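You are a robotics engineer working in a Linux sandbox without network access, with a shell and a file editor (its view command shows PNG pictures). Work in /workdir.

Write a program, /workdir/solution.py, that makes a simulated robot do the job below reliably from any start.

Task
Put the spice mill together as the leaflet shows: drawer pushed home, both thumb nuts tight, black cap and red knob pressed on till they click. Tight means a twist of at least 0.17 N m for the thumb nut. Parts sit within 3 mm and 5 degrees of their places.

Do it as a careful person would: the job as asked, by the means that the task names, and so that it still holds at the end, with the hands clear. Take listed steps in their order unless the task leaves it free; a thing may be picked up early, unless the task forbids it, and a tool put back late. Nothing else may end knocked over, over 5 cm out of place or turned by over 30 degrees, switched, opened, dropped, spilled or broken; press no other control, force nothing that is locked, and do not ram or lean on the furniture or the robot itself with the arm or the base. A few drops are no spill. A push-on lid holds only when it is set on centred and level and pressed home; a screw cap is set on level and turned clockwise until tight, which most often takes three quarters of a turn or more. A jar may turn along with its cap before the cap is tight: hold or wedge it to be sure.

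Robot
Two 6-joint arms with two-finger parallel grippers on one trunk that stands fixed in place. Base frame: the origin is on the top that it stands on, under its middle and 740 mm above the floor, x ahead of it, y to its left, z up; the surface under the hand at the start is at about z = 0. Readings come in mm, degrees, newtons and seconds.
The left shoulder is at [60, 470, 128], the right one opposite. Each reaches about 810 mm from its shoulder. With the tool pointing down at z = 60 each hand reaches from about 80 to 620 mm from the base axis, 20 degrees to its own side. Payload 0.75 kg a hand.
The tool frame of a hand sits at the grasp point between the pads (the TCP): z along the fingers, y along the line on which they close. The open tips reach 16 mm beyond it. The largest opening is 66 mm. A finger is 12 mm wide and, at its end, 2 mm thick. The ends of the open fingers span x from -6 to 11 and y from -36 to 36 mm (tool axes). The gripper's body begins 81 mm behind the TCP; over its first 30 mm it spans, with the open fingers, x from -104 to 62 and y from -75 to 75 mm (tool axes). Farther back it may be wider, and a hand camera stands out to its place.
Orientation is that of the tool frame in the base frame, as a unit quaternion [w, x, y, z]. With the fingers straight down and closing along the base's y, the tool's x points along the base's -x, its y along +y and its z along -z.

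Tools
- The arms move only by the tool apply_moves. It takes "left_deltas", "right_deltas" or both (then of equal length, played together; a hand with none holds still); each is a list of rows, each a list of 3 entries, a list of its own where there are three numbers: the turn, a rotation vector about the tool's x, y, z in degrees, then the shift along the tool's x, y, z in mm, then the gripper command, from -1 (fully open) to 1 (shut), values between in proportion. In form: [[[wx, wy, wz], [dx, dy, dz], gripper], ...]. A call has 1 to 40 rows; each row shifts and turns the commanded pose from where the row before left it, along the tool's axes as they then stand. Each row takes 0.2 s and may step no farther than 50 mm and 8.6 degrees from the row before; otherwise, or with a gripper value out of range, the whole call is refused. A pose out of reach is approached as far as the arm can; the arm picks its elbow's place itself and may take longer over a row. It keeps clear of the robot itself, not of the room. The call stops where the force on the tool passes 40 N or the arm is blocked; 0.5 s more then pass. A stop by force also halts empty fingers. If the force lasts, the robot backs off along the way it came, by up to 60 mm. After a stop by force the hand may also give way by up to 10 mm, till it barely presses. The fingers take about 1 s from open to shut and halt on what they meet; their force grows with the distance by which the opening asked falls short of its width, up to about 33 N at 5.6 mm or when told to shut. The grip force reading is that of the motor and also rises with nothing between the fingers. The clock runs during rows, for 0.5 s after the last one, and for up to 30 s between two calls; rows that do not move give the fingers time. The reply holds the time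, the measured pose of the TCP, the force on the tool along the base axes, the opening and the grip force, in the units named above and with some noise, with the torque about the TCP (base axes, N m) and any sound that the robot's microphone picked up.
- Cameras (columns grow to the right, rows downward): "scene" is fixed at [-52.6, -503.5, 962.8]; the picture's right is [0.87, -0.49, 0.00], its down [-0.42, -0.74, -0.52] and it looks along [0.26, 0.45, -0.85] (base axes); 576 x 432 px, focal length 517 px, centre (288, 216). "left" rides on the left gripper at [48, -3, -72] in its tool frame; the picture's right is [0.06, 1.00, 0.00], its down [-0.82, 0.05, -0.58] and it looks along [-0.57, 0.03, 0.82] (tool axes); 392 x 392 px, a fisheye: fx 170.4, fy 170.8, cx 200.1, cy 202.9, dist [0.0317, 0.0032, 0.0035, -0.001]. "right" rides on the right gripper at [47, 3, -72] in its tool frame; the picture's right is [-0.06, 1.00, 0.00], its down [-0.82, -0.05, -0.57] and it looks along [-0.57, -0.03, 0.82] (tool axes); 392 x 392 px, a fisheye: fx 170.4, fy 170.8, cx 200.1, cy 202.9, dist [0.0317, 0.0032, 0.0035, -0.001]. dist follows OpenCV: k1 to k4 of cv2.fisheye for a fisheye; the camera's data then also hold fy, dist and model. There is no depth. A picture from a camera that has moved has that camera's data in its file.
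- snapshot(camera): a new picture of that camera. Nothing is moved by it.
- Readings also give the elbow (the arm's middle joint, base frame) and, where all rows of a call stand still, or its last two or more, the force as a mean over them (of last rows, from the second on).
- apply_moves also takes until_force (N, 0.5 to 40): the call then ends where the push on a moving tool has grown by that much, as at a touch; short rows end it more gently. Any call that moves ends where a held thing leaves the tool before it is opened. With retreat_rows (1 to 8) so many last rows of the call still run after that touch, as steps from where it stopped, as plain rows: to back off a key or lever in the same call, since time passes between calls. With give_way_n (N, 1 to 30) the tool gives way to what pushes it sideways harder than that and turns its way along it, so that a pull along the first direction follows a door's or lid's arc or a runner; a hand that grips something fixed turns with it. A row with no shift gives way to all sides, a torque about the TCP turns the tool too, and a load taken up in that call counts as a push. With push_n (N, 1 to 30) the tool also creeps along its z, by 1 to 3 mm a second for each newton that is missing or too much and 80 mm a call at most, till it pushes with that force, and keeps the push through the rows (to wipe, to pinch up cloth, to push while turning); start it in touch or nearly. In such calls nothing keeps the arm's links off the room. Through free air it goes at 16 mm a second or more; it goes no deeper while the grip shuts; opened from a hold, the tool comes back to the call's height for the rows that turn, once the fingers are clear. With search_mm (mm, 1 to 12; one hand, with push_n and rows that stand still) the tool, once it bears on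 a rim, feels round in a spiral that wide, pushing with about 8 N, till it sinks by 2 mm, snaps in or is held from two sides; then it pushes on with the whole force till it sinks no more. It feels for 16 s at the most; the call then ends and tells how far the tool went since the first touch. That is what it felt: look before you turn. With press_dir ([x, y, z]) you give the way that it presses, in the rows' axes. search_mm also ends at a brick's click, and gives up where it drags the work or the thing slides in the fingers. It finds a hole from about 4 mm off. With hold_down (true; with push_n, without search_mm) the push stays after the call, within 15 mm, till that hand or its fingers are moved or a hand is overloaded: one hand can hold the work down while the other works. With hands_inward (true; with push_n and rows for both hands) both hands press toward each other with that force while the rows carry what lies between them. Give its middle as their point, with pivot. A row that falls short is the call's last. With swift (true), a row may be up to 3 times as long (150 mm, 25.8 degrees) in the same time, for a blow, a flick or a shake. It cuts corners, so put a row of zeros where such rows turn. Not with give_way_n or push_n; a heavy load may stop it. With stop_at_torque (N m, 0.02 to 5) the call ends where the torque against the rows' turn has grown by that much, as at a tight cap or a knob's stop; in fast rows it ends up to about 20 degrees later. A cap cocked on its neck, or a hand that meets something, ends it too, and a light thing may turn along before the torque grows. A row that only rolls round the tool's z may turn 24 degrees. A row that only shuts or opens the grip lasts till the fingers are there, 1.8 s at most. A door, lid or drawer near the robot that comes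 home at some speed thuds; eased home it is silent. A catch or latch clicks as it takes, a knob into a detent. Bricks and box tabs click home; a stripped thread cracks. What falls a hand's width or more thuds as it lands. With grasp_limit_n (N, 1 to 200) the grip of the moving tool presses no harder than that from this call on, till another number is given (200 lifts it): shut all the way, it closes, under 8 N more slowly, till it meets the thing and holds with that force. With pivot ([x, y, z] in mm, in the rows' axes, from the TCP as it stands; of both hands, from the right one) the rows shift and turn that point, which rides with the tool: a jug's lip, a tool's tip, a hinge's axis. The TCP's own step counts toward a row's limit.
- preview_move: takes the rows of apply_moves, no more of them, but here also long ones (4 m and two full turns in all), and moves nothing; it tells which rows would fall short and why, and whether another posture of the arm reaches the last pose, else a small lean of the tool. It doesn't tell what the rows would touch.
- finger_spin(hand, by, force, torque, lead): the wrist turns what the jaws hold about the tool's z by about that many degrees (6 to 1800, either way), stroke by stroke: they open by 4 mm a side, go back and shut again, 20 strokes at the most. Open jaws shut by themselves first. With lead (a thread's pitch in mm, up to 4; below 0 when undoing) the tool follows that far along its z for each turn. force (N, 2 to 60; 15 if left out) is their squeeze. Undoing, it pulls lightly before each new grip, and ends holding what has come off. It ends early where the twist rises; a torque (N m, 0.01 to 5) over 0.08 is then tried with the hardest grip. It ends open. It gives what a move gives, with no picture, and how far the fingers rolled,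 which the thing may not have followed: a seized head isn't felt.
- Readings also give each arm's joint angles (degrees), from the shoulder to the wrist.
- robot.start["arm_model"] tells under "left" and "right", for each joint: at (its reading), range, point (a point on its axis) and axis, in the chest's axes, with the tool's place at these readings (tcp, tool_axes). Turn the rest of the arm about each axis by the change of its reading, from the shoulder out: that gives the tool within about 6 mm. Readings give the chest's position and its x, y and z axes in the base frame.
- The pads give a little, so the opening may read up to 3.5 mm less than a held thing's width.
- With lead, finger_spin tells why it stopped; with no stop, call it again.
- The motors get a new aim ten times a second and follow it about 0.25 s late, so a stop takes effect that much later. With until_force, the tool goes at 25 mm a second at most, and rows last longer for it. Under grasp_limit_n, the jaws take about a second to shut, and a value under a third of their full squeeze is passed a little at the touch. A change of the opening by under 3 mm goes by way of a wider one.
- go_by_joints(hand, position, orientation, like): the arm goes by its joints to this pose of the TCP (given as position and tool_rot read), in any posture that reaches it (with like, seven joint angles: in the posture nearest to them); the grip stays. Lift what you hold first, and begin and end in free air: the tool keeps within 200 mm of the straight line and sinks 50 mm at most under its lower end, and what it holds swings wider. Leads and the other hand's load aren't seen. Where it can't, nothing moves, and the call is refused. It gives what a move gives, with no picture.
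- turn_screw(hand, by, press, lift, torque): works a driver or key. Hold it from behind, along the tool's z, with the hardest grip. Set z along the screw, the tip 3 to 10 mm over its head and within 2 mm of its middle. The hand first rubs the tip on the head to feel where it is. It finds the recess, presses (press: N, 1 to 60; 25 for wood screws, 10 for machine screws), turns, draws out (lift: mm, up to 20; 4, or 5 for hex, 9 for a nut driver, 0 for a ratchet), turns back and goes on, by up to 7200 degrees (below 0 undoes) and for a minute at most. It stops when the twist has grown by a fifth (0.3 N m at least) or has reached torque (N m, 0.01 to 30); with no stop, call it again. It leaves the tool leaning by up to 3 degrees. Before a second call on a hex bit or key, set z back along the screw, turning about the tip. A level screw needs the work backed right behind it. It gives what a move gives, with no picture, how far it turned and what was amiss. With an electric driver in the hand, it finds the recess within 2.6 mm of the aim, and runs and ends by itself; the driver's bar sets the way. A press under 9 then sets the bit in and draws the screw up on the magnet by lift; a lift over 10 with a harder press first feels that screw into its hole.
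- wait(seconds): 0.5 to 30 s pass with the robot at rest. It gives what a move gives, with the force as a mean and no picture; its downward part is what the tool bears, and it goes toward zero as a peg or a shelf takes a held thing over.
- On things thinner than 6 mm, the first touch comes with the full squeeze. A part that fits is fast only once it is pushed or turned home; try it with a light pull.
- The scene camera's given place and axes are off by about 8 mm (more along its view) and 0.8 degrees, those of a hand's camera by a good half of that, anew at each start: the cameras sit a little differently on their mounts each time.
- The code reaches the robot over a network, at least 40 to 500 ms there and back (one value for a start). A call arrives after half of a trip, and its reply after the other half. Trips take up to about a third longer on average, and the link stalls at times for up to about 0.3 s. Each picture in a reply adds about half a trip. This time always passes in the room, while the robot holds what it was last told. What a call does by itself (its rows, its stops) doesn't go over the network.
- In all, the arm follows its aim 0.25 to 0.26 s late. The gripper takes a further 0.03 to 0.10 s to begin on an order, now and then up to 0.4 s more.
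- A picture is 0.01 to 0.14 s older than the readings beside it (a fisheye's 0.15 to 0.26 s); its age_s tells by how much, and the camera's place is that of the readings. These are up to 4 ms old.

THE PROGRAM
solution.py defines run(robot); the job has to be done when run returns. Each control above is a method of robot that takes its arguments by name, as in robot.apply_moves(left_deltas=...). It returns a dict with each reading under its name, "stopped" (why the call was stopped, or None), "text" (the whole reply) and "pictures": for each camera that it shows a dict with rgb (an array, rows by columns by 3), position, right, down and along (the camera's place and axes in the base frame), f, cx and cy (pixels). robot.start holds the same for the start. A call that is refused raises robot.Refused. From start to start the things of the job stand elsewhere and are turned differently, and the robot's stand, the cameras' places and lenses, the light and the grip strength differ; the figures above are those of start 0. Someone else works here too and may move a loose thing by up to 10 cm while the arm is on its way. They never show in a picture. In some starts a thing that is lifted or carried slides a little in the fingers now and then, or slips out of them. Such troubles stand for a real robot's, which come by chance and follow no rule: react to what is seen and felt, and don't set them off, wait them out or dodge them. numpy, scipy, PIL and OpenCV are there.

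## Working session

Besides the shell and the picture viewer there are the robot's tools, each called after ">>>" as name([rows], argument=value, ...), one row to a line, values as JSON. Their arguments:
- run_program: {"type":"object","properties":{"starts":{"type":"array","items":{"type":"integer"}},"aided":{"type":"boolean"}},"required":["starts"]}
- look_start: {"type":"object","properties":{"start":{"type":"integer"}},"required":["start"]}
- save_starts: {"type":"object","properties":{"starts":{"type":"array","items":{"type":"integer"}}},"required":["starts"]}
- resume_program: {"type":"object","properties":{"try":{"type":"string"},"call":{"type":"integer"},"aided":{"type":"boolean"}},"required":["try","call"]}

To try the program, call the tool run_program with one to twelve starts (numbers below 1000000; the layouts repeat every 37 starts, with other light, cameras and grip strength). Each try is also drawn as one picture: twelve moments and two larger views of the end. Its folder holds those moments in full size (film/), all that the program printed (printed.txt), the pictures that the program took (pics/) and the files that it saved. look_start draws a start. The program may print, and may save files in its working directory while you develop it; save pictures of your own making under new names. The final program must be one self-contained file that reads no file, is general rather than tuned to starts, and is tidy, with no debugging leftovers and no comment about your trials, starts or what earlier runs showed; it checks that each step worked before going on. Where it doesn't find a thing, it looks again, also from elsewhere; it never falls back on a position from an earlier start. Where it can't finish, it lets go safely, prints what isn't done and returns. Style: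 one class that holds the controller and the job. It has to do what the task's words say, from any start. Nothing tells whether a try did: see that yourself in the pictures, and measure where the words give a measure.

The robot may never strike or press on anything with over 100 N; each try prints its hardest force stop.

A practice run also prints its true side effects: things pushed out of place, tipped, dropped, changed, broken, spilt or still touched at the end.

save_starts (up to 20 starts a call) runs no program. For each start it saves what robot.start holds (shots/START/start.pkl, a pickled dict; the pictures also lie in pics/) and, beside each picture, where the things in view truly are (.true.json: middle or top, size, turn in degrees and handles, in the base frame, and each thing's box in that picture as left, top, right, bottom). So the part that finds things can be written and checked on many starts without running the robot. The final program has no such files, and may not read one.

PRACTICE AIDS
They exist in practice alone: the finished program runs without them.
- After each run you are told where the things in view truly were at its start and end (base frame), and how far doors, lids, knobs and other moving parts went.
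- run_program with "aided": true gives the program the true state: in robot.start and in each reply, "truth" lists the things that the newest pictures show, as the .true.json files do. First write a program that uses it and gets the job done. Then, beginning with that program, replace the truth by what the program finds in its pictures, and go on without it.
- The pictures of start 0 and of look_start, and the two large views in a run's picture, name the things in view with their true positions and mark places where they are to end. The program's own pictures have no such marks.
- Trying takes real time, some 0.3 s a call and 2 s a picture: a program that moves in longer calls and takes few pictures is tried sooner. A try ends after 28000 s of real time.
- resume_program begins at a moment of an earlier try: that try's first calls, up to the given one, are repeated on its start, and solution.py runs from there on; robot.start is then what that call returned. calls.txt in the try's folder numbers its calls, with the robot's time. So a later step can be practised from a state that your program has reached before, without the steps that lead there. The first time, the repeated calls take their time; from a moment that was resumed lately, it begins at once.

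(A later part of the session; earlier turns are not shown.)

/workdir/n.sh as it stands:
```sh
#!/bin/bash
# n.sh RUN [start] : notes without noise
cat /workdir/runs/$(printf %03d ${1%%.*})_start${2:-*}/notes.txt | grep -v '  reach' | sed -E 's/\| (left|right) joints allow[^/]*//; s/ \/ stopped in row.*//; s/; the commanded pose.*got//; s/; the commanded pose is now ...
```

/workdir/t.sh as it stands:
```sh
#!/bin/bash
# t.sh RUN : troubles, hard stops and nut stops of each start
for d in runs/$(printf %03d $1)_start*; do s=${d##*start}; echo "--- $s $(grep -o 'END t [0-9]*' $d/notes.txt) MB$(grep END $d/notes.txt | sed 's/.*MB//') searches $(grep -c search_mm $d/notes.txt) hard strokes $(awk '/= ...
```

>>> run_program(starts=[141,52,53,54,55,56], aided=true)

```text
start 141: the program ran to its end; ended at 1483 s after 788 calls; force stops 0; side effects: none; picture: runs/050_start141/film.png
truly, at the start (base frame, mm): spice mill body middle [329.0, 57.0, 74.0], turned -58.0 degrees; mill drawer middle [275.0, 287.0, 35.0], turned -1.0 degrees; ring burr middle [238.0, 460.0, 13.0], turned 3.0 degrees; burr spindle middle [415.0, 242.0, 67.0], turned -87.0 degrees; copper hopper middle [468.0, 452.0, 23.0], turned 163.0 degrees; mill bridge middle [350.0, 352.0, 29.0], turned -87.0 degrees; spacer collar middle [259.0, -119.0, 9.0], turned -101.0 degrees; mill crank middle [460.0, -164.0, 16.0], turned -106.0 degrees; thumb nut middle [179.0, 57.0, 7.0], turned -135.0 degrees; thumb nut middle [477.0, -56.0, 7.0], turned -158.0 degrees; spindle cap middle [204.0, -321.0, 8.0], turned -93.0 degrees; crank knob middle [394.0, -98.0, 18.0], turned 130.0 degrees; mill works board middle [337.0, 308.0, 12.0], turned -87.0 degrees; spice mill leaflet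 middle [605.0, 30.0, 133.0], turned -90.0 degrees; mill crank board middle [372.0, -271.0, 5.0], turned -85.0 degrees
truly, at the end (base frame, mm): spice mill body middle [329.0, 57.0, 74.0], turned -58.0 degrees; mill drawer middle [339.0, 62.0, 33.0], turned -59.0 degrees; ring burr middle [352.0, 71.0, 80.0], turned 122.0 degrees; burr spindle middle [352.0, 71.0, 117.0], turned -58.0 degrees; copper hopper middle [353.0, 71.0, 104.0], turned -98.0 degrees; mill bridge middle [352.0, 71.0, 131.0], turned 122.0 degrees; spacer collar middle [352.0, 72.0, 144.0], turned -163.0 degrees; mill crank middle [370.0, 42.0, 161.0], turned -58.0 degrees; thumb nut middle [330.0, 107.0, 142.0], turned -161.0 degrees; thumb nut middle [375.0, 35.0, 142.0], turned 147.0 degrees; spindle cap middle [352.0, 71.0, 176.0], turned -10.0 degrees; crank knob middle [390.0, 11.0, 171.0], turned 44.0 degrees; shipping label middle [245.0, 620.0, 75.0], turned -90.0 degrees; mill works board middle [337.0, 308.0, 12.0], turned -87.0 degrees; mill crank board middle [372.0, -271.0, 5.0], turned -85.0 degrees; marmalade jar middle [120.0, 675.0, 26.0], turned -90.0 degrees
The spice mill is put together.

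start 52: the program ran to its end; ended at 1196 s after 785 calls; force stops 0; side effects: none; picture: runs/050_start52/film.png
truly, at the start (base frame, mm): spice mill body middle [306.0, -10.0, 74.0], turned -12.0 degrees; mill drawer middle [472.0, 376.0, 32.0], turned 129.0 degrees; ring burr middle [362.0, 167.0, 30.0], turned 141.0 degrees; burr spindle middle [442.0, 192.0, 67.0], turned -84.0 degrees; copper hopper middle [214.0, 282.0, 23.0], turned -71.0 degrees; mill bridge middle [371.0, 298.0, 29.0], turned -84.0 degrees; spacer collar middle [319.0, -432.0, 9.0], turned 90.0 degrees; mill crank middle [477.0, -427.0, 11.0], turned -25.0 degrees; thumb nut middle [235.0, -439.0, 7.0], turned 50.0 degrees; thumb nut middle [205.0, -266.0, 12.0], turned 52.0 degrees; spindle cap middle [276.0, -369.0, 18.0], turned -66.0 degrees; crank knob middle [429.0, -231.0, 18.0], turned -169.0 degrees; mill works board middle [360.0, 253.0, 12.0], turned -84.0 degrees; spice mill leaflet middle [609.0, 30.0, 133.0], turned -88.0 degrees; mill crank board middle [297.0, -296.0, 5.0], turned -82.0 degrees
truly, at the end (base frame, mm): spice mill body middle [307.0, -11.0, 74.0], turned -13.0 degrees; mill drawer middle [310.0, 0.0, 33.0], turned -13.0 degrees; ring burr middle [314.0, 16.0, 80.0], turned 77.0 degrees; burr spindle middle [314.0, 16.0, 117.0], turned 168.0 degrees; copper hopper middle [314.0, 16.0, 104.0], turned 138.0 degrees; mill bridge middle [314.0, 17.0, 131.0], turned 168.0 degrees; spacer collar middle [314.0, 16.0, 145.0], turned 68.0 degrees; mill crank middle [349.0, 9.0, 161.0], turned -11.0 degrees; thumb nut middle [272.0, 25.0, 142.0], turned -149.0 degrees; thumb nut middle [354.0, 7.0, 142.0], turned -124.0 degrees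; spindle cap middle [315.0, 16.0, 176.0], turned -170.0 degrees; crank knob middle [385.0, 2.0, 171.0], turned -15.0 degrees; shipping label middle [245.0, 570.0, 75.0], turned -90.0 degrees; label feeder middle [271.0, 570.0, 38.0], turned -90.0 degrees; mill crank board middle [297.0, -296.0, 5.0], turned -82.0 degrees; marmalade jar middle [120.0, 625.0, 26.0], turned -90.0 degrees
The spice mill is put together.

start 53: the program ran to its end; ended at 1628 s after 886 calls; force stops 0; side effects: none; picture: runs/050_start53/film.png
truly, at the start (base frame, mm): spice mill body middle [232.0, 82.0, 74.0], turned -96.0 degrees; mill drawer middle [153.0, 254.0, 35.0], turned 120.0 degrees; ring burr middle [269.0, 210.0, 13.0], turned 115.0 degrees; burr spindle middle [315.0, 300.0, 67.0], turned -90.0 degrees; copper hopper middle [392.0, 414.0, 27.0], turned 102.0 degrees; mill bridge middle [255.0, 413.0, 29.0], turned -90.0 degrees; spacer collar middle [194.0, -277.0, 19.0], turned -31.0 degrees; mill crank middle [150.0, -139.0, 21.0], turned 178.0 degrees; thumb nut middle [368.0, -37.0, 7.0], turned -133.0 degrees; thumb nut middle [290.0, -32.0, 7.0], turned 69.0 degrees; spindle cap middle [239.0, -189.0, 18.0], turned 172.0 degrees; crank knob middle [338.0, -131.0, 18.0], turned 44.0 degrees; mill crank board middle [197.0, -209.0, 5.0], turned -125.0 degrees; spice mill leaflet middle [514.0, 59.0, 133.0], turned -89.0 degrees; mill works board middle [240.0, 370.0, 12.0], turned -90.0 degrees
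truly, at the end (base frame, mm): spice mill body middle [232.0, 82.0, 74.0], turned -96.0 degrees; mill drawer middle [242.0, 80.0, 33.0], turned -96.0 degrees; ring burr middle [260.0, 79.0, 80.0], turned 174.0 degrees; burr spindle middle [260.0, 79.0, 117.0], turned -97.0 degrees; copper hopper middle [260.0, 78.0, 104.0], turned -163.0 degrees; mill bridge middle [260.0, 79.0, 131.0], turned -96.0 degrees; spacer collar middle [261.0, 80.0, 145.0], turned 78.0 degrees; mill crank middle [257.0, 45.0, 161.0], turned -97.0 degrees; thumb nut middle [255.0, 37.0, 142.0], turned -19.0 degrees; thumb nut middle [264.0, 120.0, 142.0], turned -10.0 degrees; spindle cap middle [261.0, 80.0, 176.0], turned 95.0 degrees; crank knob middle [253.0, 9.0, 172.0], turned 178.0 degrees; mill works board middle [240.0, 370.0, 12.0], turned -90.0 degrees; shipping label middle [145.0, 670.0, 75.0], turned -90.0 degrees; label feeder middle [171.0, 670.0, 38.0], turned -90.0 degrees; mill crank board middle [197.0, -209.0, 5.0], turned -125.0 degrees
truly, parts that move: second window handle turns from 0 (shut) to 90 (open) degrees: 0 at the start, 0 to 0 on the way, 0 at the end
The spice mill is put together.

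start 54: the program ran to its end; ended at 1210 s after 691 calls; force stops 0; side effects: none; picture: runs/050_start54/film.png
truly, at the start (base frame, mm): spice mill body middle [227.0, 12.0, 74.0], turned -14.0 degrees; mill drawer middle [262.0, 190.0, 18.0], turned 59.0 degrees; ring burr middle [388.0, 442.0, 13.0], turned 105.0 degrees; burr spindle middle [315.0, 300.0, 67.0], turned -90.0 degrees; copper hopper middle [217.0, 518.0, 23.0], turned -98.0 degrees; mill bridge middle [255.0, 413.0, 29.0], turned -90.0 degrees; spacer collar middle [275.0, -354.0, 9.0], turned 147.0 degrees; mill crank middle [371.0, 1.0, 11.0], turned -79.0 degrees; thumb nut middle [89.0, -13.0, 7.0], turned -176.0 degrees; thumb nut middle [233.0, -250.0, 17.0], turned 148.0 degrees; spindle cap middle [237.0, -357.0, 8.0], turned 146.0 degrees; crank knob middle [297.0, -148.0, 28.0], turned -158.0 degrees; spice mill leaflet middle [513.0, 99.0, 133.0], turned -90.0 degrees; mill crank board middle [240.0, -210.0, 5.0], turned -90.0 degrees; mill works board middle [240.0, 370.0, 12.0], turned -90.0 degrees
truly, at the end (base frame, mm): spice mill body middle [227.0, 13.0, 74.0], turned -14.0 degrees; mill drawer middle [230.0, 24.0, 33.0], turned -14.0 degrees; ring burr middle [234.0, 39.0, 80.0], turned 167.0 degrees; burr spindle middle [233.0, 40.0, 117.0], turned -103.0 degrees; copper hopper middle [234.0, 40.0, 104.0], turned 102.0 degrees; mill bridge middle [233.0, 40.0, 131.0], turned -13.0 degrees; spacer collar middle [233.0, 40.0, 144.0], turned 51.0 degrees; mill crank middle [267.0, 31.0, 162.0], turned -15.0 degrees; thumb nut middle [274.0, 29.0, 142.0], turned 46.0 degrees; thumb nut middle [193.0, 49.0, 142.0], turned 72.0 degrees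; spindle cap middle [234.0, 40.0, 176.0], turned -36.0 degrees; crank knob middle [302.0, 22.0, 172.0], turned -82.0 degrees; mill works board middle [240.0, 370.0, 12.0], turned -90.0 degrees; shipping label middle [145.0, 670.0, 75.0], turned -90.0 degrees; label feeder middle [171.0, 670.0, 38.0], turned -90.0 degrees; mill crank board middle [240.0, -210.0, 5.0], turned -90.0 degrees
The spice mill is put together.

start 55: the program ran to its end; ended at 1267 s after 827 calls; force stops 0; side effects: none; picture: runs/050_start55/film.png
truly, at the start (base frame, mm): spice mill body middle [348.0, 146.0, 74.0], turned -94.0 degrees; mill drawer middle [254.0, 470.0, 35.0], turned -88.0 degrees; ring burr middle [183.0, 244.0, 13.0], turned 97.0 degrees; burr spindle middle [415.0, 300.0, 67.0], turned -90.0 degrees; copper hopper middle [480.0, 497.0, 23.0], turned -13.0 degrees; mill bridge middle [355.0, 413.0, 29.0], turned -90.0 degrees; spacer collar middle [197.0, -177.0, 9.0], turned 70.0 degrees; mill crank middle [381.0, -145.0, 21.0], turned -33.0 degrees; thumb nut middle [486.0, -188.0, 7.0], turned 34.0 degrees; thumb nut middle [209.0, 21.0, 7.0], turned -106.0 degrees; spindle cap middle [272.0, -190.0, 18.0], turned -53.0 degrees; crank knob middle [463.0, 29.0, 18.0], turned 29.0 degrees; mill crank board middle [344.0, -191.0, 5.0], turned -88.0 degrees; spice mill leaflet middle [609.0, 123.0, 133.0], turned -89.0 degrees; mill works board middle [340.0, 370.0, 12.0], turned -90.0 degrees
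truly, at the end (base frame, mm): spice mill body middle [348.0, 146.0, 74.0], turned -94.0 degrees; mill drawer middle [360.0, 144.0, 33.0], turned -95.0 degrees; ring burr middle [376.0, 143.0, 80.0], turned -94.0 degrees; burr spindle middle [377.0, 143.0, 117.0], turned -95.0 degrees; copper hopper middle [376.0, 143.0, 104.0], turned 41.0 degrees; mill bridge middle [377.0, 143.0, 131.0], turned -94.0 degrees; spacer collar middle [377.0, 143.0, 145.0], turned 33.0 degrees; mill crank middle [374.0, 108.0, 161.0], turned -95.0 degrees; thumb nut middle [373.0, 102.0, 142.0], turned -168.0 degrees; thumb nut middle [379.0, 185.0, 142.0], turned -170.0 degrees; spindle cap middle [377.0, 142.0, 176.0], turned 45.0 degrees; crank knob middle [371.0, 71.0, 171.0], turned -16.0 degrees; mill works board middle [340.0, 370.0, 12.0], turned -90.0 degrees; label feeder middle [271.0, 670.0, 38.0], turned -90.0 degrees; mill crank board middle [344.0, -191.0, 5.0], turned -88.0 degrees
The spice mill is put together.

start 56: the program ran to its end; ended at 1225 s after 796 calls; force stops 0; side effects: none; picture: runs/050_start56/film.png
truly, at the start (base frame, mm): spice mill body middle [295.0, 62.0, 74.0], turned -91.0 degrees; mill drawer middle [262.0, 224.0, 30.0], turned -138.0 degrees; ring burr middle [131.0, 245.0, 13.0], turned 104.0 degrees; burr spindle middle [379.0, 283.0, 67.0], turned -97.0 degrees; copper hopper middle [361.0, 503.0, 30.0], turned -6.0 degrees; mill bridge middle [333.0, 402.0, 29.0], turned -97.0 degrees; spacer collar middle [239.0, -193.0, 19.0], turned -160.0 degrees; mill crank middle [164.0, -209.0, 11.0], turned -143.0 degrees; thumb nut middle [128.0, 131.0, 7.0], turned -34.0 degrees; thumb nut middle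 [343.0, -358.0, 7.0], turned -97.0 degrees; spindle cap middle [234.0, -77.0, 8.0], turned -58.0 degrees; crank knob middle [432.0, 41.0, 18.0], turned 24.0 degrees; mill crank board middle [299.0, -227.0, 5.0], turned -85.0 degrees; spice mill leaflet middle [565.0, 77.0, 133.0], turned -89.0 degrees; mill works board middle [312.0, 361.0, 12.0], turned -97.0 degrees
truly, at the end (base frame, mm): spice mill body middle [295.0, 61.0, 74.0], turned -91.0 degrees; mill drawer middle [306.0, 61.0, 33.0], turned -91.0 degrees; ring burr middle [323.0, 61.0, 80.0], turned 89.0 degrees; burr spindle middle [323.0, 61.0, 117.0], turned 1.0 degrees; copper hopper middle [322.0, 60.0, 104.0], turned -144.0 degrees; mill bridge middle [322.0, 61.0, 131.0], turned 88.0 degrees; spacer collar middle [323.0, 61.0, 144.0], turned 77.0 degrees; mill crank middle [323.0, 25.0, 161.0], turned -90.0 degrees; thumb nut middle [323.0, 103.0, 142.0], turned 74.0 degrees; thumb nut middle [322.0, 19.0, 142.0], turned -98.0 degrees; spindle cap middle [323.0, 60.0, 176.0], turned -124.0 degrees; crank knob middle [322.0, -11.0, 171.0], turned -75.0 degrees; mill works board middle [312.0, 361.0, 12.0], turned -97.0 degrees; mill crank board middle [299.0, -227.0, 5.0], turned -85.0 degrees
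The spice mill is put together.
```

```bash
cd /workdir; ./t.sh 50; grep -c CAUGHT runs/050_*/notes.txt
```

```text
--- 141 END t 1482 MB 510 searches 2 hard strokes 3/4 3/5 
446 p123 854s TROUBLE the fingers came down on something
--- 52 END t 1195 MB 539 searches 3 hard strokes 3/6 3/6 
--- 53 END t 1628 MB 509 searches 4 hard strokes 3/5 3/4 
448 p120 821s TROUBLE the thumb nut is no longer there
674 p164 1220s TROUBLE the crank slipped out of the fingers
725 p172 1317s TROUBLE the crank slipped out of the fingers
--- 54 END t 1209 MB 510 searches 3 hard strokes 3/5 3/6 
--- 55 END t 1266 MB 641 searches 2 hard strokes 3/6 3/5 
MEMORY 641 plan
--- 56 END t 1224 MB 536 searches 4 hard strokes 3/5 3/5 
140 p52 232s TROUBLE the ring burr is no longer there
225 p76 369s TROUBLE the spindle has shifted in the fingers
332 p105 522s TROUBLE the fingers came down on something
runs/050_start141/notes.txt:0
runs/050_start52/notes.txt:0
runs/050_start53/notes.txt:1
runs/050_start54/notes.txt:0
runs/050_start55/notes.txt:1
runs/050_start56/notes.txt:0
```

```bash
cd /workdir && for s in 53 55; do W=170 ./n.sh 50 $s | grep -B9 -A7 CAUGHT; echo ......; done
```

```text
474 p129 867s thumb nut held 0.51 held[ 3.6 -0.1 11.4] ax[-10.6 -0.4] true[144.4 81.2 37. ] y-37 t0 true[-41.1 0.4 142. ] y86 t0
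476 p130 873s thumb nut measure 0.37 0.33 [-0.16 -0.69 25.7 ] [ 0.9 -0.37 0.3 ] held[ 3.9 -0. 11.1] ax[-10.6 -0.4] true[ 41.4 -0. 167. ] y78 t1 true[-41.1 0.4 142. ] y86 
480 p131 878s thumb nut measure 0.37 0.34 [ 1.22 -0.65 0.17] [0.04 0.04 0.07] held[ 3.9 -0.1 11. ] ax[-10.6 -0.3] true[ 42.3 0.1 157. ] y78 t1 true[-41.1 0.4 142. ] y86 t
484 p132 883s thumb nut measure 0.37 0.34 [-1.14 -0.53 -0.66] [-0.02 0.24 0.14] held[ 3.9 -0.1 10.9] ax[-10.6 -0.3] true[ 40.3 0.9 157. ] y78 t1 true[-41.1 0.4 142. ] y86
488 p133 888s thumb nut measure 0.38 0.34 [-0.11 -0.99 -0.05] [-0.07 -0.09 0.25] held[ 3.9 -0.1 10.9] ax[-10.7 -0.3] true[ 41.4 -0. 157. ] y78 t1 true[-41.1 0.4 142. ] y8
490 p134 890s thumb nut measure 0.39 0.35 [-0.62 -0.84 6.49] [ 0.21 0.93 -0.06] held[ 3.9 -0. 10.9] ax[-10.6 -0.3] true[ 41.4 -0. 154. ] y78 t1 true[-41.1 0.4 142. ] y86 
 call 491 {'push_n': 8, 'search_mm': 3} STOP r2: it sank and bears again, or is held from two sides / the right tool went since the first touch: [0.8, 1.8, -4.9]
493 p135 896s wide 0.13 0.44 0.52
493 p135 896s thumb nut measure 0.44 0.37 [ 2.41 -1.48 3.66] [ -4.1 -17.1 -0.29] held[ 5.1 -0. 9.1] ax[-29. 0.5] true[ 41.4 -0. 150. ] y98 t19 true[-41.1 0.4 142. ] y86 t
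493 p135 896s CAUGHT 0
497 p136 901s thumb nut inspect 0.43 [ 1.16 -1.23 7.43 0.65 1.16 0.06] true[ 42.3 0.1 148. ] y99 t0 true[-41.1 0.4 142. ] y86 t0
497 p136 901s stance 2.67 right [-0.1 -0.02 -0.99] [ 0.98 0.17 -0.1 ]
504 p138 911s straddle [-1.22 0.08 17.34]
508 p139 916s straddle [ 0.35 0.53 17.86]
509 p139 919s close_in [ 0.12 0.8 -0.46]
512 p139 925s stroke 120.00 False 22.60 [0.96 0.36 0.3 ]
515 p140 928s thumb nut inspect 0.43 [ 0.99 -1.07 6.32 -0.76 0.69 -0.03] true[ 42.3 0.1 148. ] y-26 t0 true[-41.1 0.4 142. ] y86 t0
......
489 p124 767s thumb nut shut 23.60 @[211.2 22.1 5.7] t2.5 err[ 2. 1. -1.] T0
491 p125 769s thumb nut held 0.42 held[ 4.5 0.1 10.3] ax[1.4 0.6] true[ 42.2 -0.5 142. ] y-74 t0
493 p126 773s wide 0.26 0.34 0.39
493 p126 773s thumb nut measure 0.34 0.40 [ 0.08 2.44 28.35] [3. 3.98 0.11] held[ 6.2 -0.1 8.2] ax[-3.5 2.4] true[ 42.2 -0.5 142. ] y-74 t0 true[-42.1 1.6 169. ] y-52 t1
497 p127 778s thumb nut measure 0.40 0.36 [-0.75 -0.63 -0.89] [0.11 0.45 0. ] held[ 6.3 -0.1 7.8] ax[-3.6 2.5] true[ 42.2 -0.5 142. ] y-74 t0 true[-40. -0.2 155. ] y-52 t
501 p128 782s thumb nut measure 0.40 0.35 [ 0.08 -0.63 0.61] [ 0.01 0.01 -0.17] held[ 6.4 -0.1 7.7] ax[-3.7 2.7] true[ 42.2 -0.5 142. ] y-74 t0 true[-40.1 0.8 157. ] y-52
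505 p129 787s thumb nut measure 0.40 0.35 [0.08 0.32 0.84] [ 0.02 0. -0.29] held[ 6.4 -0.1 7.5] ax[-3.7 2.8] true[ 42.2 -0.5 142. ] y-74 t0 true[-40.1 1.8 156. ] y-52 t6
507 p130 788s wide 0.19 0.53 0.39
507 p130 788s thumb nut measure 0.53 0.35 [-0.75 1.57 3.86] [16.35 7.85 0.69] held[ 6. -0.1 4.7] ax[-21.4 1.7] true[ 42.2 -0.5 142. ] y-74 t0 true[-40.1 0.8 150. ] y-54 t
507 p130 788s CAUGHT 0
511 p131 792s thumb nut inspect 0.32 [-0.3 -0.04 5.7 -0.08 0.71 -0.16] true[ 42.2 -0.5 142. ] y-74 t0 true[-41.1 0.7 148. ] y-52 t0
511 p131 792s stance 1.35 left [ 0.07 0. -1. ] [-1. 0. -0.07]
522 p133 805s straddle [ 0.55 0.02 16.7 ]
523 p133 807s close_in [0.38 0.56 2.08]
524 p133 808s close_in [-0.9 -0.52 -0.5 ]
527 p133 814s stroke 120.00 False 22.60 [ 1.06 -1.34 0.65]
530 p134 816s thumb nut inspect 0.35 [-0.98 0.08 6.58 -1.35 0.09 0.08] true[ 42.2 -0.5 142. ] y-74 t0 true[-41.1 0.7 148. ] y-172 t0
......
```

```bash
cd /workdir && python3 final.py && cp solution.py final_051.py && grep -nE "note\(|# dev|pickle|open\(|truth" solution.py; head -30 solution.py
```

```text
once: ['__init__']
2478 lines
"""Puts the spice mill together in the order of its leaflet.

Lengths are in mm and angles in degrees; a pose is a 4 x 4 matrix. The parts are
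found by fitting the edges of their models to the hand cameras' pictures.
"""
from contextlib import suppress
from types import SimpleNamespace as Record

import cv2
import numpy as np
from scipy.optimize import least_squares
from scipy.spatial import cKDTree
from scipy.spatial.transform import Rotation

X, Y, Z = np.eye(3)
norm = np.linalg.norm


# ---------------------------------------------------------------- geometry

def unit(v):
    return v / np.maximum(norm(v, axis=-1, keepdims=True), 1e-9)


def rot(vector):
    vector = np.radians(np.asarray(vector, float))
    if vector.ndim == 1:
        return cv2.Rodrigues(vector)[0]
    return Rotation.from_rotvec(vector).as_matrix()
```

>>> run_program(starts=[207,208,209,210,211,212])

```text
start 207: the program ran to its end; ended at 1064 s after 735 calls; force stops 0; side effects: none; picture: runs/051_start207/film.png
truly, at the start (base frame, mm): spice mill body middle [294.0, 51.0, 74.0], turned -73.0 degrees; mill drawer middle [267.0, 353.0, 35.0], turned 15.0 degrees; ring burr middle [456.0, 172.0, 13.0], turned 18.0 degrees; burr spindle middle [415.0, 250.0, 67.0], turned -90.0 degrees; copper hopper middle [491.0, 406.0, 23.0], turned -58.0 degrees; mill bridge middle [355.0, 363.0, 29.0], turned -90.0 degrees; spacer collar middle [281.0, -149.0, 9.0], turned 108.0 degrees; mill crank middle [343.0, -407.0, 11.0], turned -180.0 degrees; thumb nut middle [226.0, -338.0, 7.0], turned -167.0 degrees; thumb nut middle [307.0, -109.0, 7.0], turned 104.0 degrees; spindle cap middle [465.0, -291.0, 8.0], turned -10.0 degrees; crank knob middle [83.0, -180.0, 18.0], turned 126.0 degrees; mill crank board middle [341.0, -261.0, 5.0], turned -92.0 degrees; mill works board middle [340.0, 320.0,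 12.0], turned -90.0 degrees; spice mill leaflet middle [611.0, 6.0, 133.0], turned -91.0 degrees
truly, at the end (base frame, mm): spice mill body middle [294.0, 51.0, 74.0], turned -73.0 degrees; mill drawer middle [305.0, 54.0, 33.0], turned -73.0 degrees; ring burr middle [321.0, 59.0, 80.0], turned 17.0 degrees; burr spindle middle [320.0, 59.0, 117.0], turned -162.0 degrees; copper hopper middle [321.0, 59.0, 104.0], turned 32.0 degrees; mill bridge middle [320.0, 59.0, 131.0], turned -72.0 degrees; spacer collar middle [320.0, 60.0, 144.0], turned 86.0 degrees; mill crank middle [331.0, 26.0, 162.0], turned -72.0 degrees; thumb nut middle [333.0, 19.0, 142.0], turned 43.0 degrees; thumb nut middle [308.0, 99.0, 142.0], turned 87.0 degrees; spindle cap middle [320.0, 59.0, 176.0], turned -14.0 degrees; crank knob middle [343.0, -8.0, 172.0], turned -166.0 degrees; shipping label middle [245.0, 620.0, 75.0], turned -90.0 degrees; label feeder middle [271.0, 620.0, 38.0], turned -90.0 degrees; mill works board middle [340.0, 320.0, 12.0], turned -90.0 degrees; mill crank board middle [341.0, -261.0, 5.0], turned -92.0 degrees
The spice mill is put together.

start 208: the program ran to its end; ended at 1220 s after 813 calls; force stops 0; side effects: none; picture: runs/051_start208/film.png
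truly, at the start (base frame, mm): spice mill body middle [364.0, 22.0, 74.0], turned -108.0 degrees; mill drawer middle [203.0, 227.0, 30.0], turned 130.0 degrees; ring burr middle [321.0, 206.0, 30.0], turned -100.0 degrees; burr spindle middle [415.0, 200.0, 67.0], turned -90.0 degrees; copper hopper middle [262.0, 427.0, 23.0], turned -57.0 degrees; mill bridge middle [355.0, 313.0, 29.0], turned -90.0 degrees; spacer collar middle [463.0, -405.0, 8.0], turned -86.0 degrees; mill crank middle [223.0, -84.0, 11.0], turned 90.0 degrees; thumb nut middle [375.0, -134.0, 7.0], turned 104.0 degrees; thumb nut middle [220.0, -276.0, 7.0], turned 83.0 degrees; spindle cap middle [323.0, -422.0, 18.0], turned 179.0 degrees; crank knob middle [204.0, -393.0, 18.0], turned -47.0 degrees; spice mill leaflet middle [591.0, -4.0, 133.0], turned -88.0 degrees; mill works board middle [340.0, 270.0, 12.0], turned -90.0 degrees; mill crank board middle [356.0, -355.0, 5.0], turned -87.0 degrees
truly, at the end (base frame, mm): spice mill body middle [364.0, 22.0, 74.0], turned -108.0 degrees; mill drawer middle [376.0, 19.0, 33.0], turned -108.0 degrees; ring burr middle [391.0, 14.0, 80.0], turned 72.0 degrees; burr spindle middle [391.0, 14.0, 117.0], turned -110.0 degrees; copper hopper middle [391.0, 13.0, 104.0], turned 138.0 degrees; mill bridge middle [391.0, 15.0, 131.0], turned 73.0 degrees; spacer collar middle [391.0, 14.0, 144.0], turned 6.0 degrees; mill crank middle [380.0, -19.0, 161.0], turned -109.0 degrees; thumb nut middle [404.0, 54.0, 142.0], turned -23.0 degrees; thumb nut middle [378.0, -26.0, 142.0], turned 171.0 degrees; spindle cap middle [391.0, 14.0, 176.0], turned -39.0 degrees; crank knob middle [368.0, -53.0, 172.0], turned 152.0 degrees; label feeder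 middle [271.0, 570.0, 38.0], turned -90.0 degrees; mill crank board middle [357.0, -354.0, 5.0], turned -86.0 degrees; mill works board middle [340.0, 270.0, 12.0], turned -90.0 degrees
truly, parts that move: brown carton right top flap turns from 90 (shut) to 0 (open) degrees: -0 at the start, -0 to -0 on the way, -0 at the end; brown carton back top flap turns from 90 (shut) to 0 (open) degrees: 0 at the start, 0 to 0 on the way, 0 at the end; brown carton back wall turns from 90 (shut) to 0 (open) degrees: 178 at the start, 178 to 178 on the way, 178 at the end
The spice mill is put together.

start 209: the program ran to its end; ended at 1520 s after 920 calls; force stops 0; side effects: none; picture: runs/051_start209/film.png
truly, at the start (base frame, mm): spice mill body middle [356.0, 46.0, 74.0], turned 156.0 degrees; mill drawer middle [223.0, 267.0, 28.0], turned -30.0 degrees; ring burr middle [188.0, 432.0, 13.0], turned 167.0 degrees; burr spindle middle [442.0, 247.0, 67.0], turned -87.0 degrees; copper hopper middle [350.0, 476.0, 23.0], turned 91.0 degrees; mill bridge middle [375.0, 356.0, 29.0], turned -87.0 degrees; spacer collar middle [452.0, -222.0, 9.0], turned 119.0 degrees; mill crank middle [226.0, -321.0, 11.0], turned -114.0 degrees; thumb nut middle [209.0, -224.0, 7.0], turned 22.0 degrees; thumb nut middle [309.0, -386.0, 7.0], turned 99.0 degrees; spindle cap middle [179.0, 37.0, 8.0], turned 52.0 degrees; crank knob middle [475.0, -374.0, 18.0], turned -93.0 degrees; mill crank board middle [340.0, -260.0, 5.0], turned -90.0 degrees; mill works board middle [363.0, 312.0, 12.0], turned -87.0 degrees; spice mill leaflet middle [607.0, -80.0, 133.0], turned -87.0 degrees
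truly, at the end (base frame, mm): spice mill body middle [353.0, 45.0, 74.0], turned 158.0 degrees; mill drawer middle [349.0, 34.0, 33.0], turned 159.0 degrees; ring burr middle [343.0, 19.0, 80.0], turned -22.0 degrees; burr spindle middle [343.0, 19.0, 117.0], turned -112.0 degrees; copper hopper middle [343.0, 18.0, 104.0], turned -82.0 degrees; mill bridge middle [343.0, 19.0, 131.0], turned -21.0 degrees; spacer collar middle [343.0, 19.0, 144.0], turned -29.0 degrees; mill crank middle [311.0, 32.0, 162.0], turned 159.0 degrees; thumb nut middle [304.0, 34.0, 142.0], turned -111.0 degrees; thumb nut middle [382.0, 4.0, 142.0], turned 26.0 degrees; spindle cap middle [343.0, 19.0, 176.0], turned -27.0 degrees; crank knob middle [277.0, 45.0, 172.0], turned -149.0 degrees; shipping label middle [245.0, 620.0, 75.0], turned -90.0 degrees; label feeder middle [271.0, 620.0, 38.0], turned -90.0 degrees; mill works board middle [363.0, 312.0, 12.0], turned -87.0 degrees; mill crank board middle [340.0, -260.0, 5.0], turned -90.0 degrees
The spice mill is put together.

start 210: the program ran to its end; ended at 1304 s after 811 calls; force stops 0; side effects: none; picture: runs/051_start210/film.png
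truly, at the start (base frame, mm): spice mill body middle [207.0, -14.0, 74.0], turned -102.0 degrees; mill drawer middle [316.0, 162.0, 29.0], turned 98.0 degrees; ring burr middle [449.0, 414.0, 17.0], turned -34.0 degrees; burr spindle middle [413.0, 242.0, 67.0], turned -82.0 degrees; copper hopper middle [396.0, 319.0, 40.0], turned 100.0 degrees; mill bridge middle [338.0, 346.0, 29.0], turned -82.0 degrees; spacer collar middle [389.0, -219.0, 19.0], turned -14.0 degrees; mill crank middle [406.0, -100.0, 11.0], turned -93.0 degrees; thumb nut middle [252.0, -166.0, 11.0], turned 143.0 degrees; thumb nut middle [448.0, -92.0, 7.0], turned -21.0 degrees; spindle cap middle [324.0, -409.0, 8.0], turned 168.0 degrees; crank knob middle [181.0, -248.0, 18.0], turned 66.0 degrees; mill crank board middle [340.0, -260.0, 5.0], turned -90.0 degrees; mill works board middle [329.0, 301.0, 12.0], turned -82.0 degrees; spice mill leaflet middle [602.0, -17.0, 133.0], turned -85.0 degrees
truly, at the end (base frame, mm): spice mill body middle [207.0, -15.0, 74.0], turned -102.0 degrees; mill drawer middle [218.0, -17.0, 33.0], turned -103.0 degrees; ring burr middle [234.0, -20.0, 80.0], turned -102.0 degrees; burr spindle middle [234.0, -20.0, 117.0], turned -102.0 degrees; copper hopper middle [234.0, -20.0, 104.0], turned 46.0 degrees; mill bridge middle [233.0, -19.0, 131.0], turned -102.0 degrees; spacer collar middle [233.0, -20.0, 144.0], turned 100.0 degrees; mill crank middle [227.0, -54.0, 162.0], turned -102.0 degrees; thumb nut middle [225.0, -61.0, 142.0], turned 34.0 degrees; thumb nut middle [242.0, 21.0, 142.0], turned 18.0 degrees; spindle cap middle [234.0, -20.0, 176.0], turned -174.0 degrees; crank knob middle [219.0, -90.0, 172.0], turned -73.0 degrees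; shipping label middle [245.0, 620.0, 75.0], turned -90.0 degrees; label feeder middle [271.0, 620.0, 38.0], turned -90.0 degrees; mill works board middle [329.0, 301.0, 12.0], turned -82.0 degrees; mill crank board middle [340.0, -260.0, 5.0], turned -90.0 degrees
The spice mill is put together.

start 211: the program ran to its end; ended at 1177 s after 767 calls; force stops 0; side effects: none; picture: runs/051_start211/film.png
truly, at the start (base frame, mm): spice mill body middle [386.0, 89.0, 74.0], turned 95.0 degrees; mill drawer middle [297.0, 250.0, 35.0], turned -90.0 degrees; ring burr middle [186.0, 247.0, 13.0], turned 47.0 degrees; burr spindle middle [415.0, 250.0, 67.0], turned -90.0 degrees; copper hopper middle [294.0, 355.0, 40.0], turned -14.0 degrees; mill bridge middle [355.0, 363.0, 29.0], turned -90.0 degrees; spacer collar middle [238.0, -137.0, 9.0], turned 80.0 degrees; mill crank middle [311.0, -172.0, 17.0], turned -9.0 degrees; thumb nut middle [243.0, -286.0, 7.0], turned 51.0 degrees; thumb nut middle [337.0, -378.0, 17.0], turned -49.0 degrees; spindle cap middle [172.0, -5.0, 8.0], turned 150.0 degrees; crank knob middle [350.0, -95.0, 18.0], turned 133.0 degrees; mill crank board middle [342.0, -280.0, 5.0], turned -90.0 degrees; spice mill leaflet middle [605.0, 17.0, 133.0], turned -86.0 degrees; mill works board middle [340.0, 320.0, 12.0], turned -90.0 degrees
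truly, at the end (base frame, mm): spice mill body middle [387.0, 91.0, 74.0], turned 96.0 degrees; mill drawer middle [376.0, 91.0, 33.0], turned 96.0 degrees; ring burr middle [361.0, 88.0, 80.0], turned 6.0 degrees; burr spindle middle [361.0, 88.0, 117.0], turned 98.0 degrees; copper hopper middle [361.0, 88.0, 104.0], turned 92.0 degrees; mill bridge middle [361.0, 88.0, 131.0], turned -84.0 degrees; spacer collar middle [361.0, 87.0, 144.0], turned -159.0 degrees; mill crank middle [356.0, 122.0, 161.0], turned 98.0 degrees; thumb nut middle [356.0, 130.0, 142.0], turned 97.0 degrees; thumb nut middle [365.0, 47.0, 142.0], turned 56.0 degrees; spindle cap middle [361.0, 88.0, 176.0], turned 43.0 degrees; crank knob middle [351.0, 158.0, 172.0], turned -99.0 degrees; shipping label middle [245.0, 620.0, 75.0], turned -90.0 degrees; label feeder middle [271.0, 620.0, 38.0], turned -90.0 degrees; mill works board middle [340.0, 320.0, 12.0], turned -90.0 degrees; mill crank board middle [342.0, -280.0, 5.0], turned -90.0 degrees
The spice mill is put together.

start 212: the program ran to its end; ended at 1223 s after 815 calls; force stops 0; side effects: none; picture: runs/051_start212/film.png
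truly, at the start (base frame, mm): spice mill body middle [230.0, 57.0, 74.0], turned -55.0 degrees; mill drawer middle [237.0, 225.0, 27.0], turned 91.0 degrees; ring burr middle [76.0, 326.0, 13.0], turned 28.0 degrees; burr spindle middle [315.0, 300.0, 67.0], turned -90.0 degrees; copper hopper middle [327.0, 522.0, 23.0], turned -60.0 degrees; mill bridge middle [255.0, 413.0, 29.0], turned -90.0 degrees; spacer collar middle [107.0, -171.0, 9.0], turned -95.0 degrees; mill crank middle [316.0, -124.0, 21.0], turned -100.0 degrees; thumb nut middle [359.0, -304.0, 7.0], turned -124.0 degrees; thumb nut middle [262.0, -350.0, 7.0], turned -110.0 degrees; spindle cap middle [246.0, -91.0, 8.0], turned -82.0 degrees; crank knob middle [115.0, -263.0, 18.0], turned -88.0 degrees; spice mill leaflet middle [488.0, 130.0, 133.0], turned -89.0 degrees; mill crank board middle [240.0, -210.0, 5.0], turned -90.0 degrees; mill works board middle [240.0, 370.0, 12.0], turned -90.0 degrees
truly, at the end (base frame, mm): spice mill body middle [230.0, 56.0, 74.0], turned -55.0 degrees; mill drawer middle [239.0, 63.0, 33.0], turned -55.0 degrees; ring burr middle [252.0, 72.0, 80.0], turned 35.0 degrees; burr spindle middle [253.0, 71.0, 117.0], turned -147.0 degrees; copper hopper middle [253.0, 71.0, 104.0], turned 4.0 degrees; mill bridge middle [252.0, 71.0, 131.0], turned -55.0 degrees; spacer collar middle [253.0, 71.0, 144.0], turned 166.0 degrees; mill crank middle [273.0, 42.0, 161.0], turned -54.0 degrees; thumb nut middle [228.0, 106.0, 142.0], turned 13.0 degrees; thumb nut middle [276.0, 37.0, 142.0], turned -9.0 degrees; spindle cap middle [254.0, 70.0, 176.0], turned -98.0 degrees; crank knob middle [294.0, 12.0, 171.0], turned 121.0 degrees; mill works board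 middle [240.0, 370.0, 12.0], turned -90.0 degrees; label feeder middle [171.0, 670.0, 38.0], turned -90.0 degrees; mill crank board middle [240.0, -210.0, 5.0], turned -90.0 degrees; spice mill leaflet middle [488.0, 130.0, 133.0], turned -89.0 degrees
The spice mill is put together.
```

View /workdir/runs/051_start209/film.png

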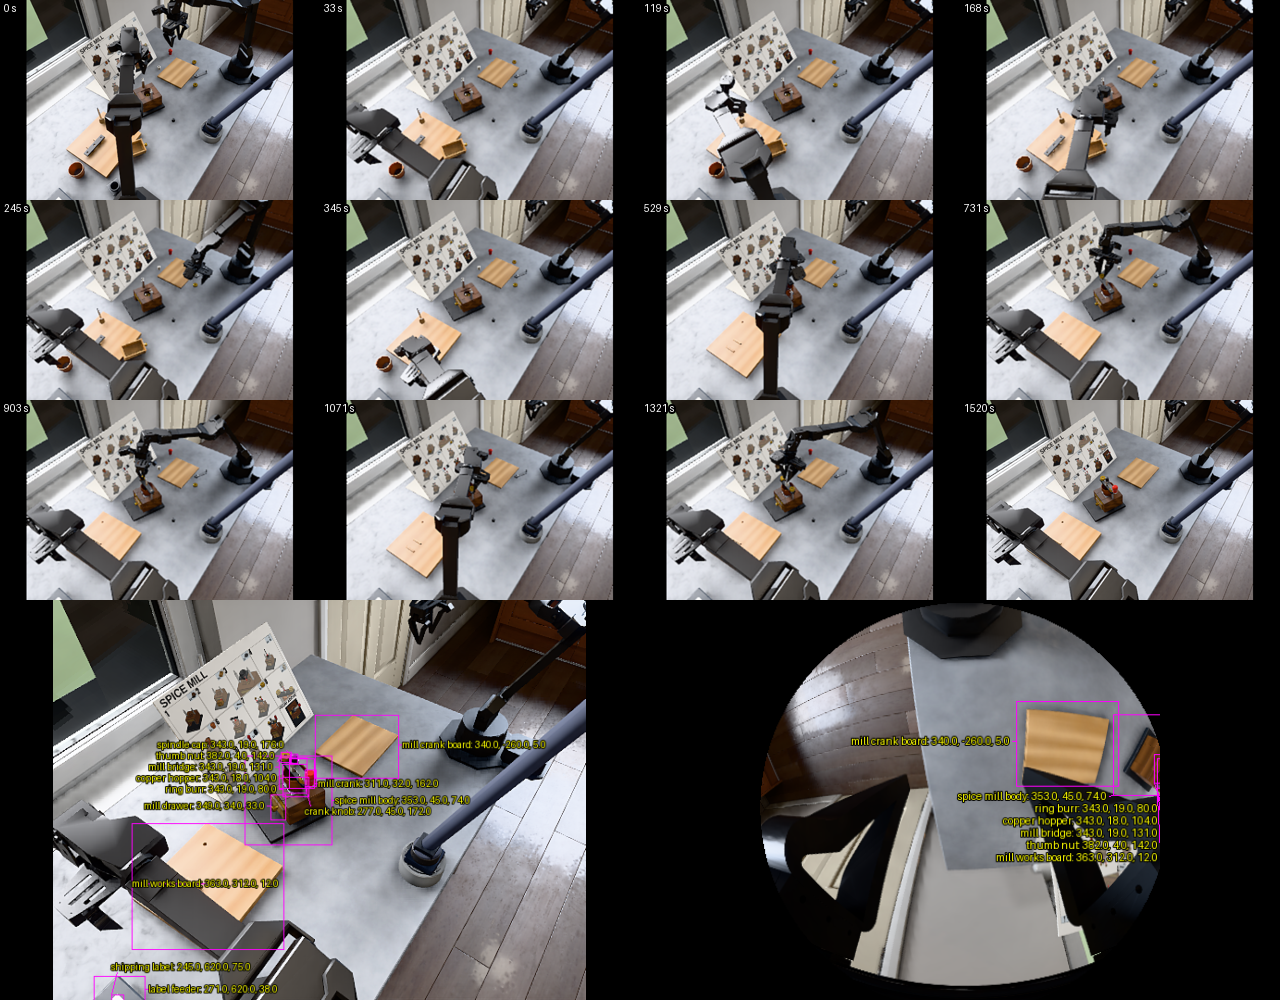

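```bash
cd /workdir; ls runs/051_start209; cat runs/051_start209/printed.txt; tail -3 runs/051_start209/calls.txt; cmp solution.py final_051.py && echo same
```

```text
calls.txt
film
film.png
pics
printed.txt
solution.py
The spice mill is put together.
918 1513.8 s go_by_joints
919 1516.0 s apply_moves
920 1520.2 s apply_moves
same
```

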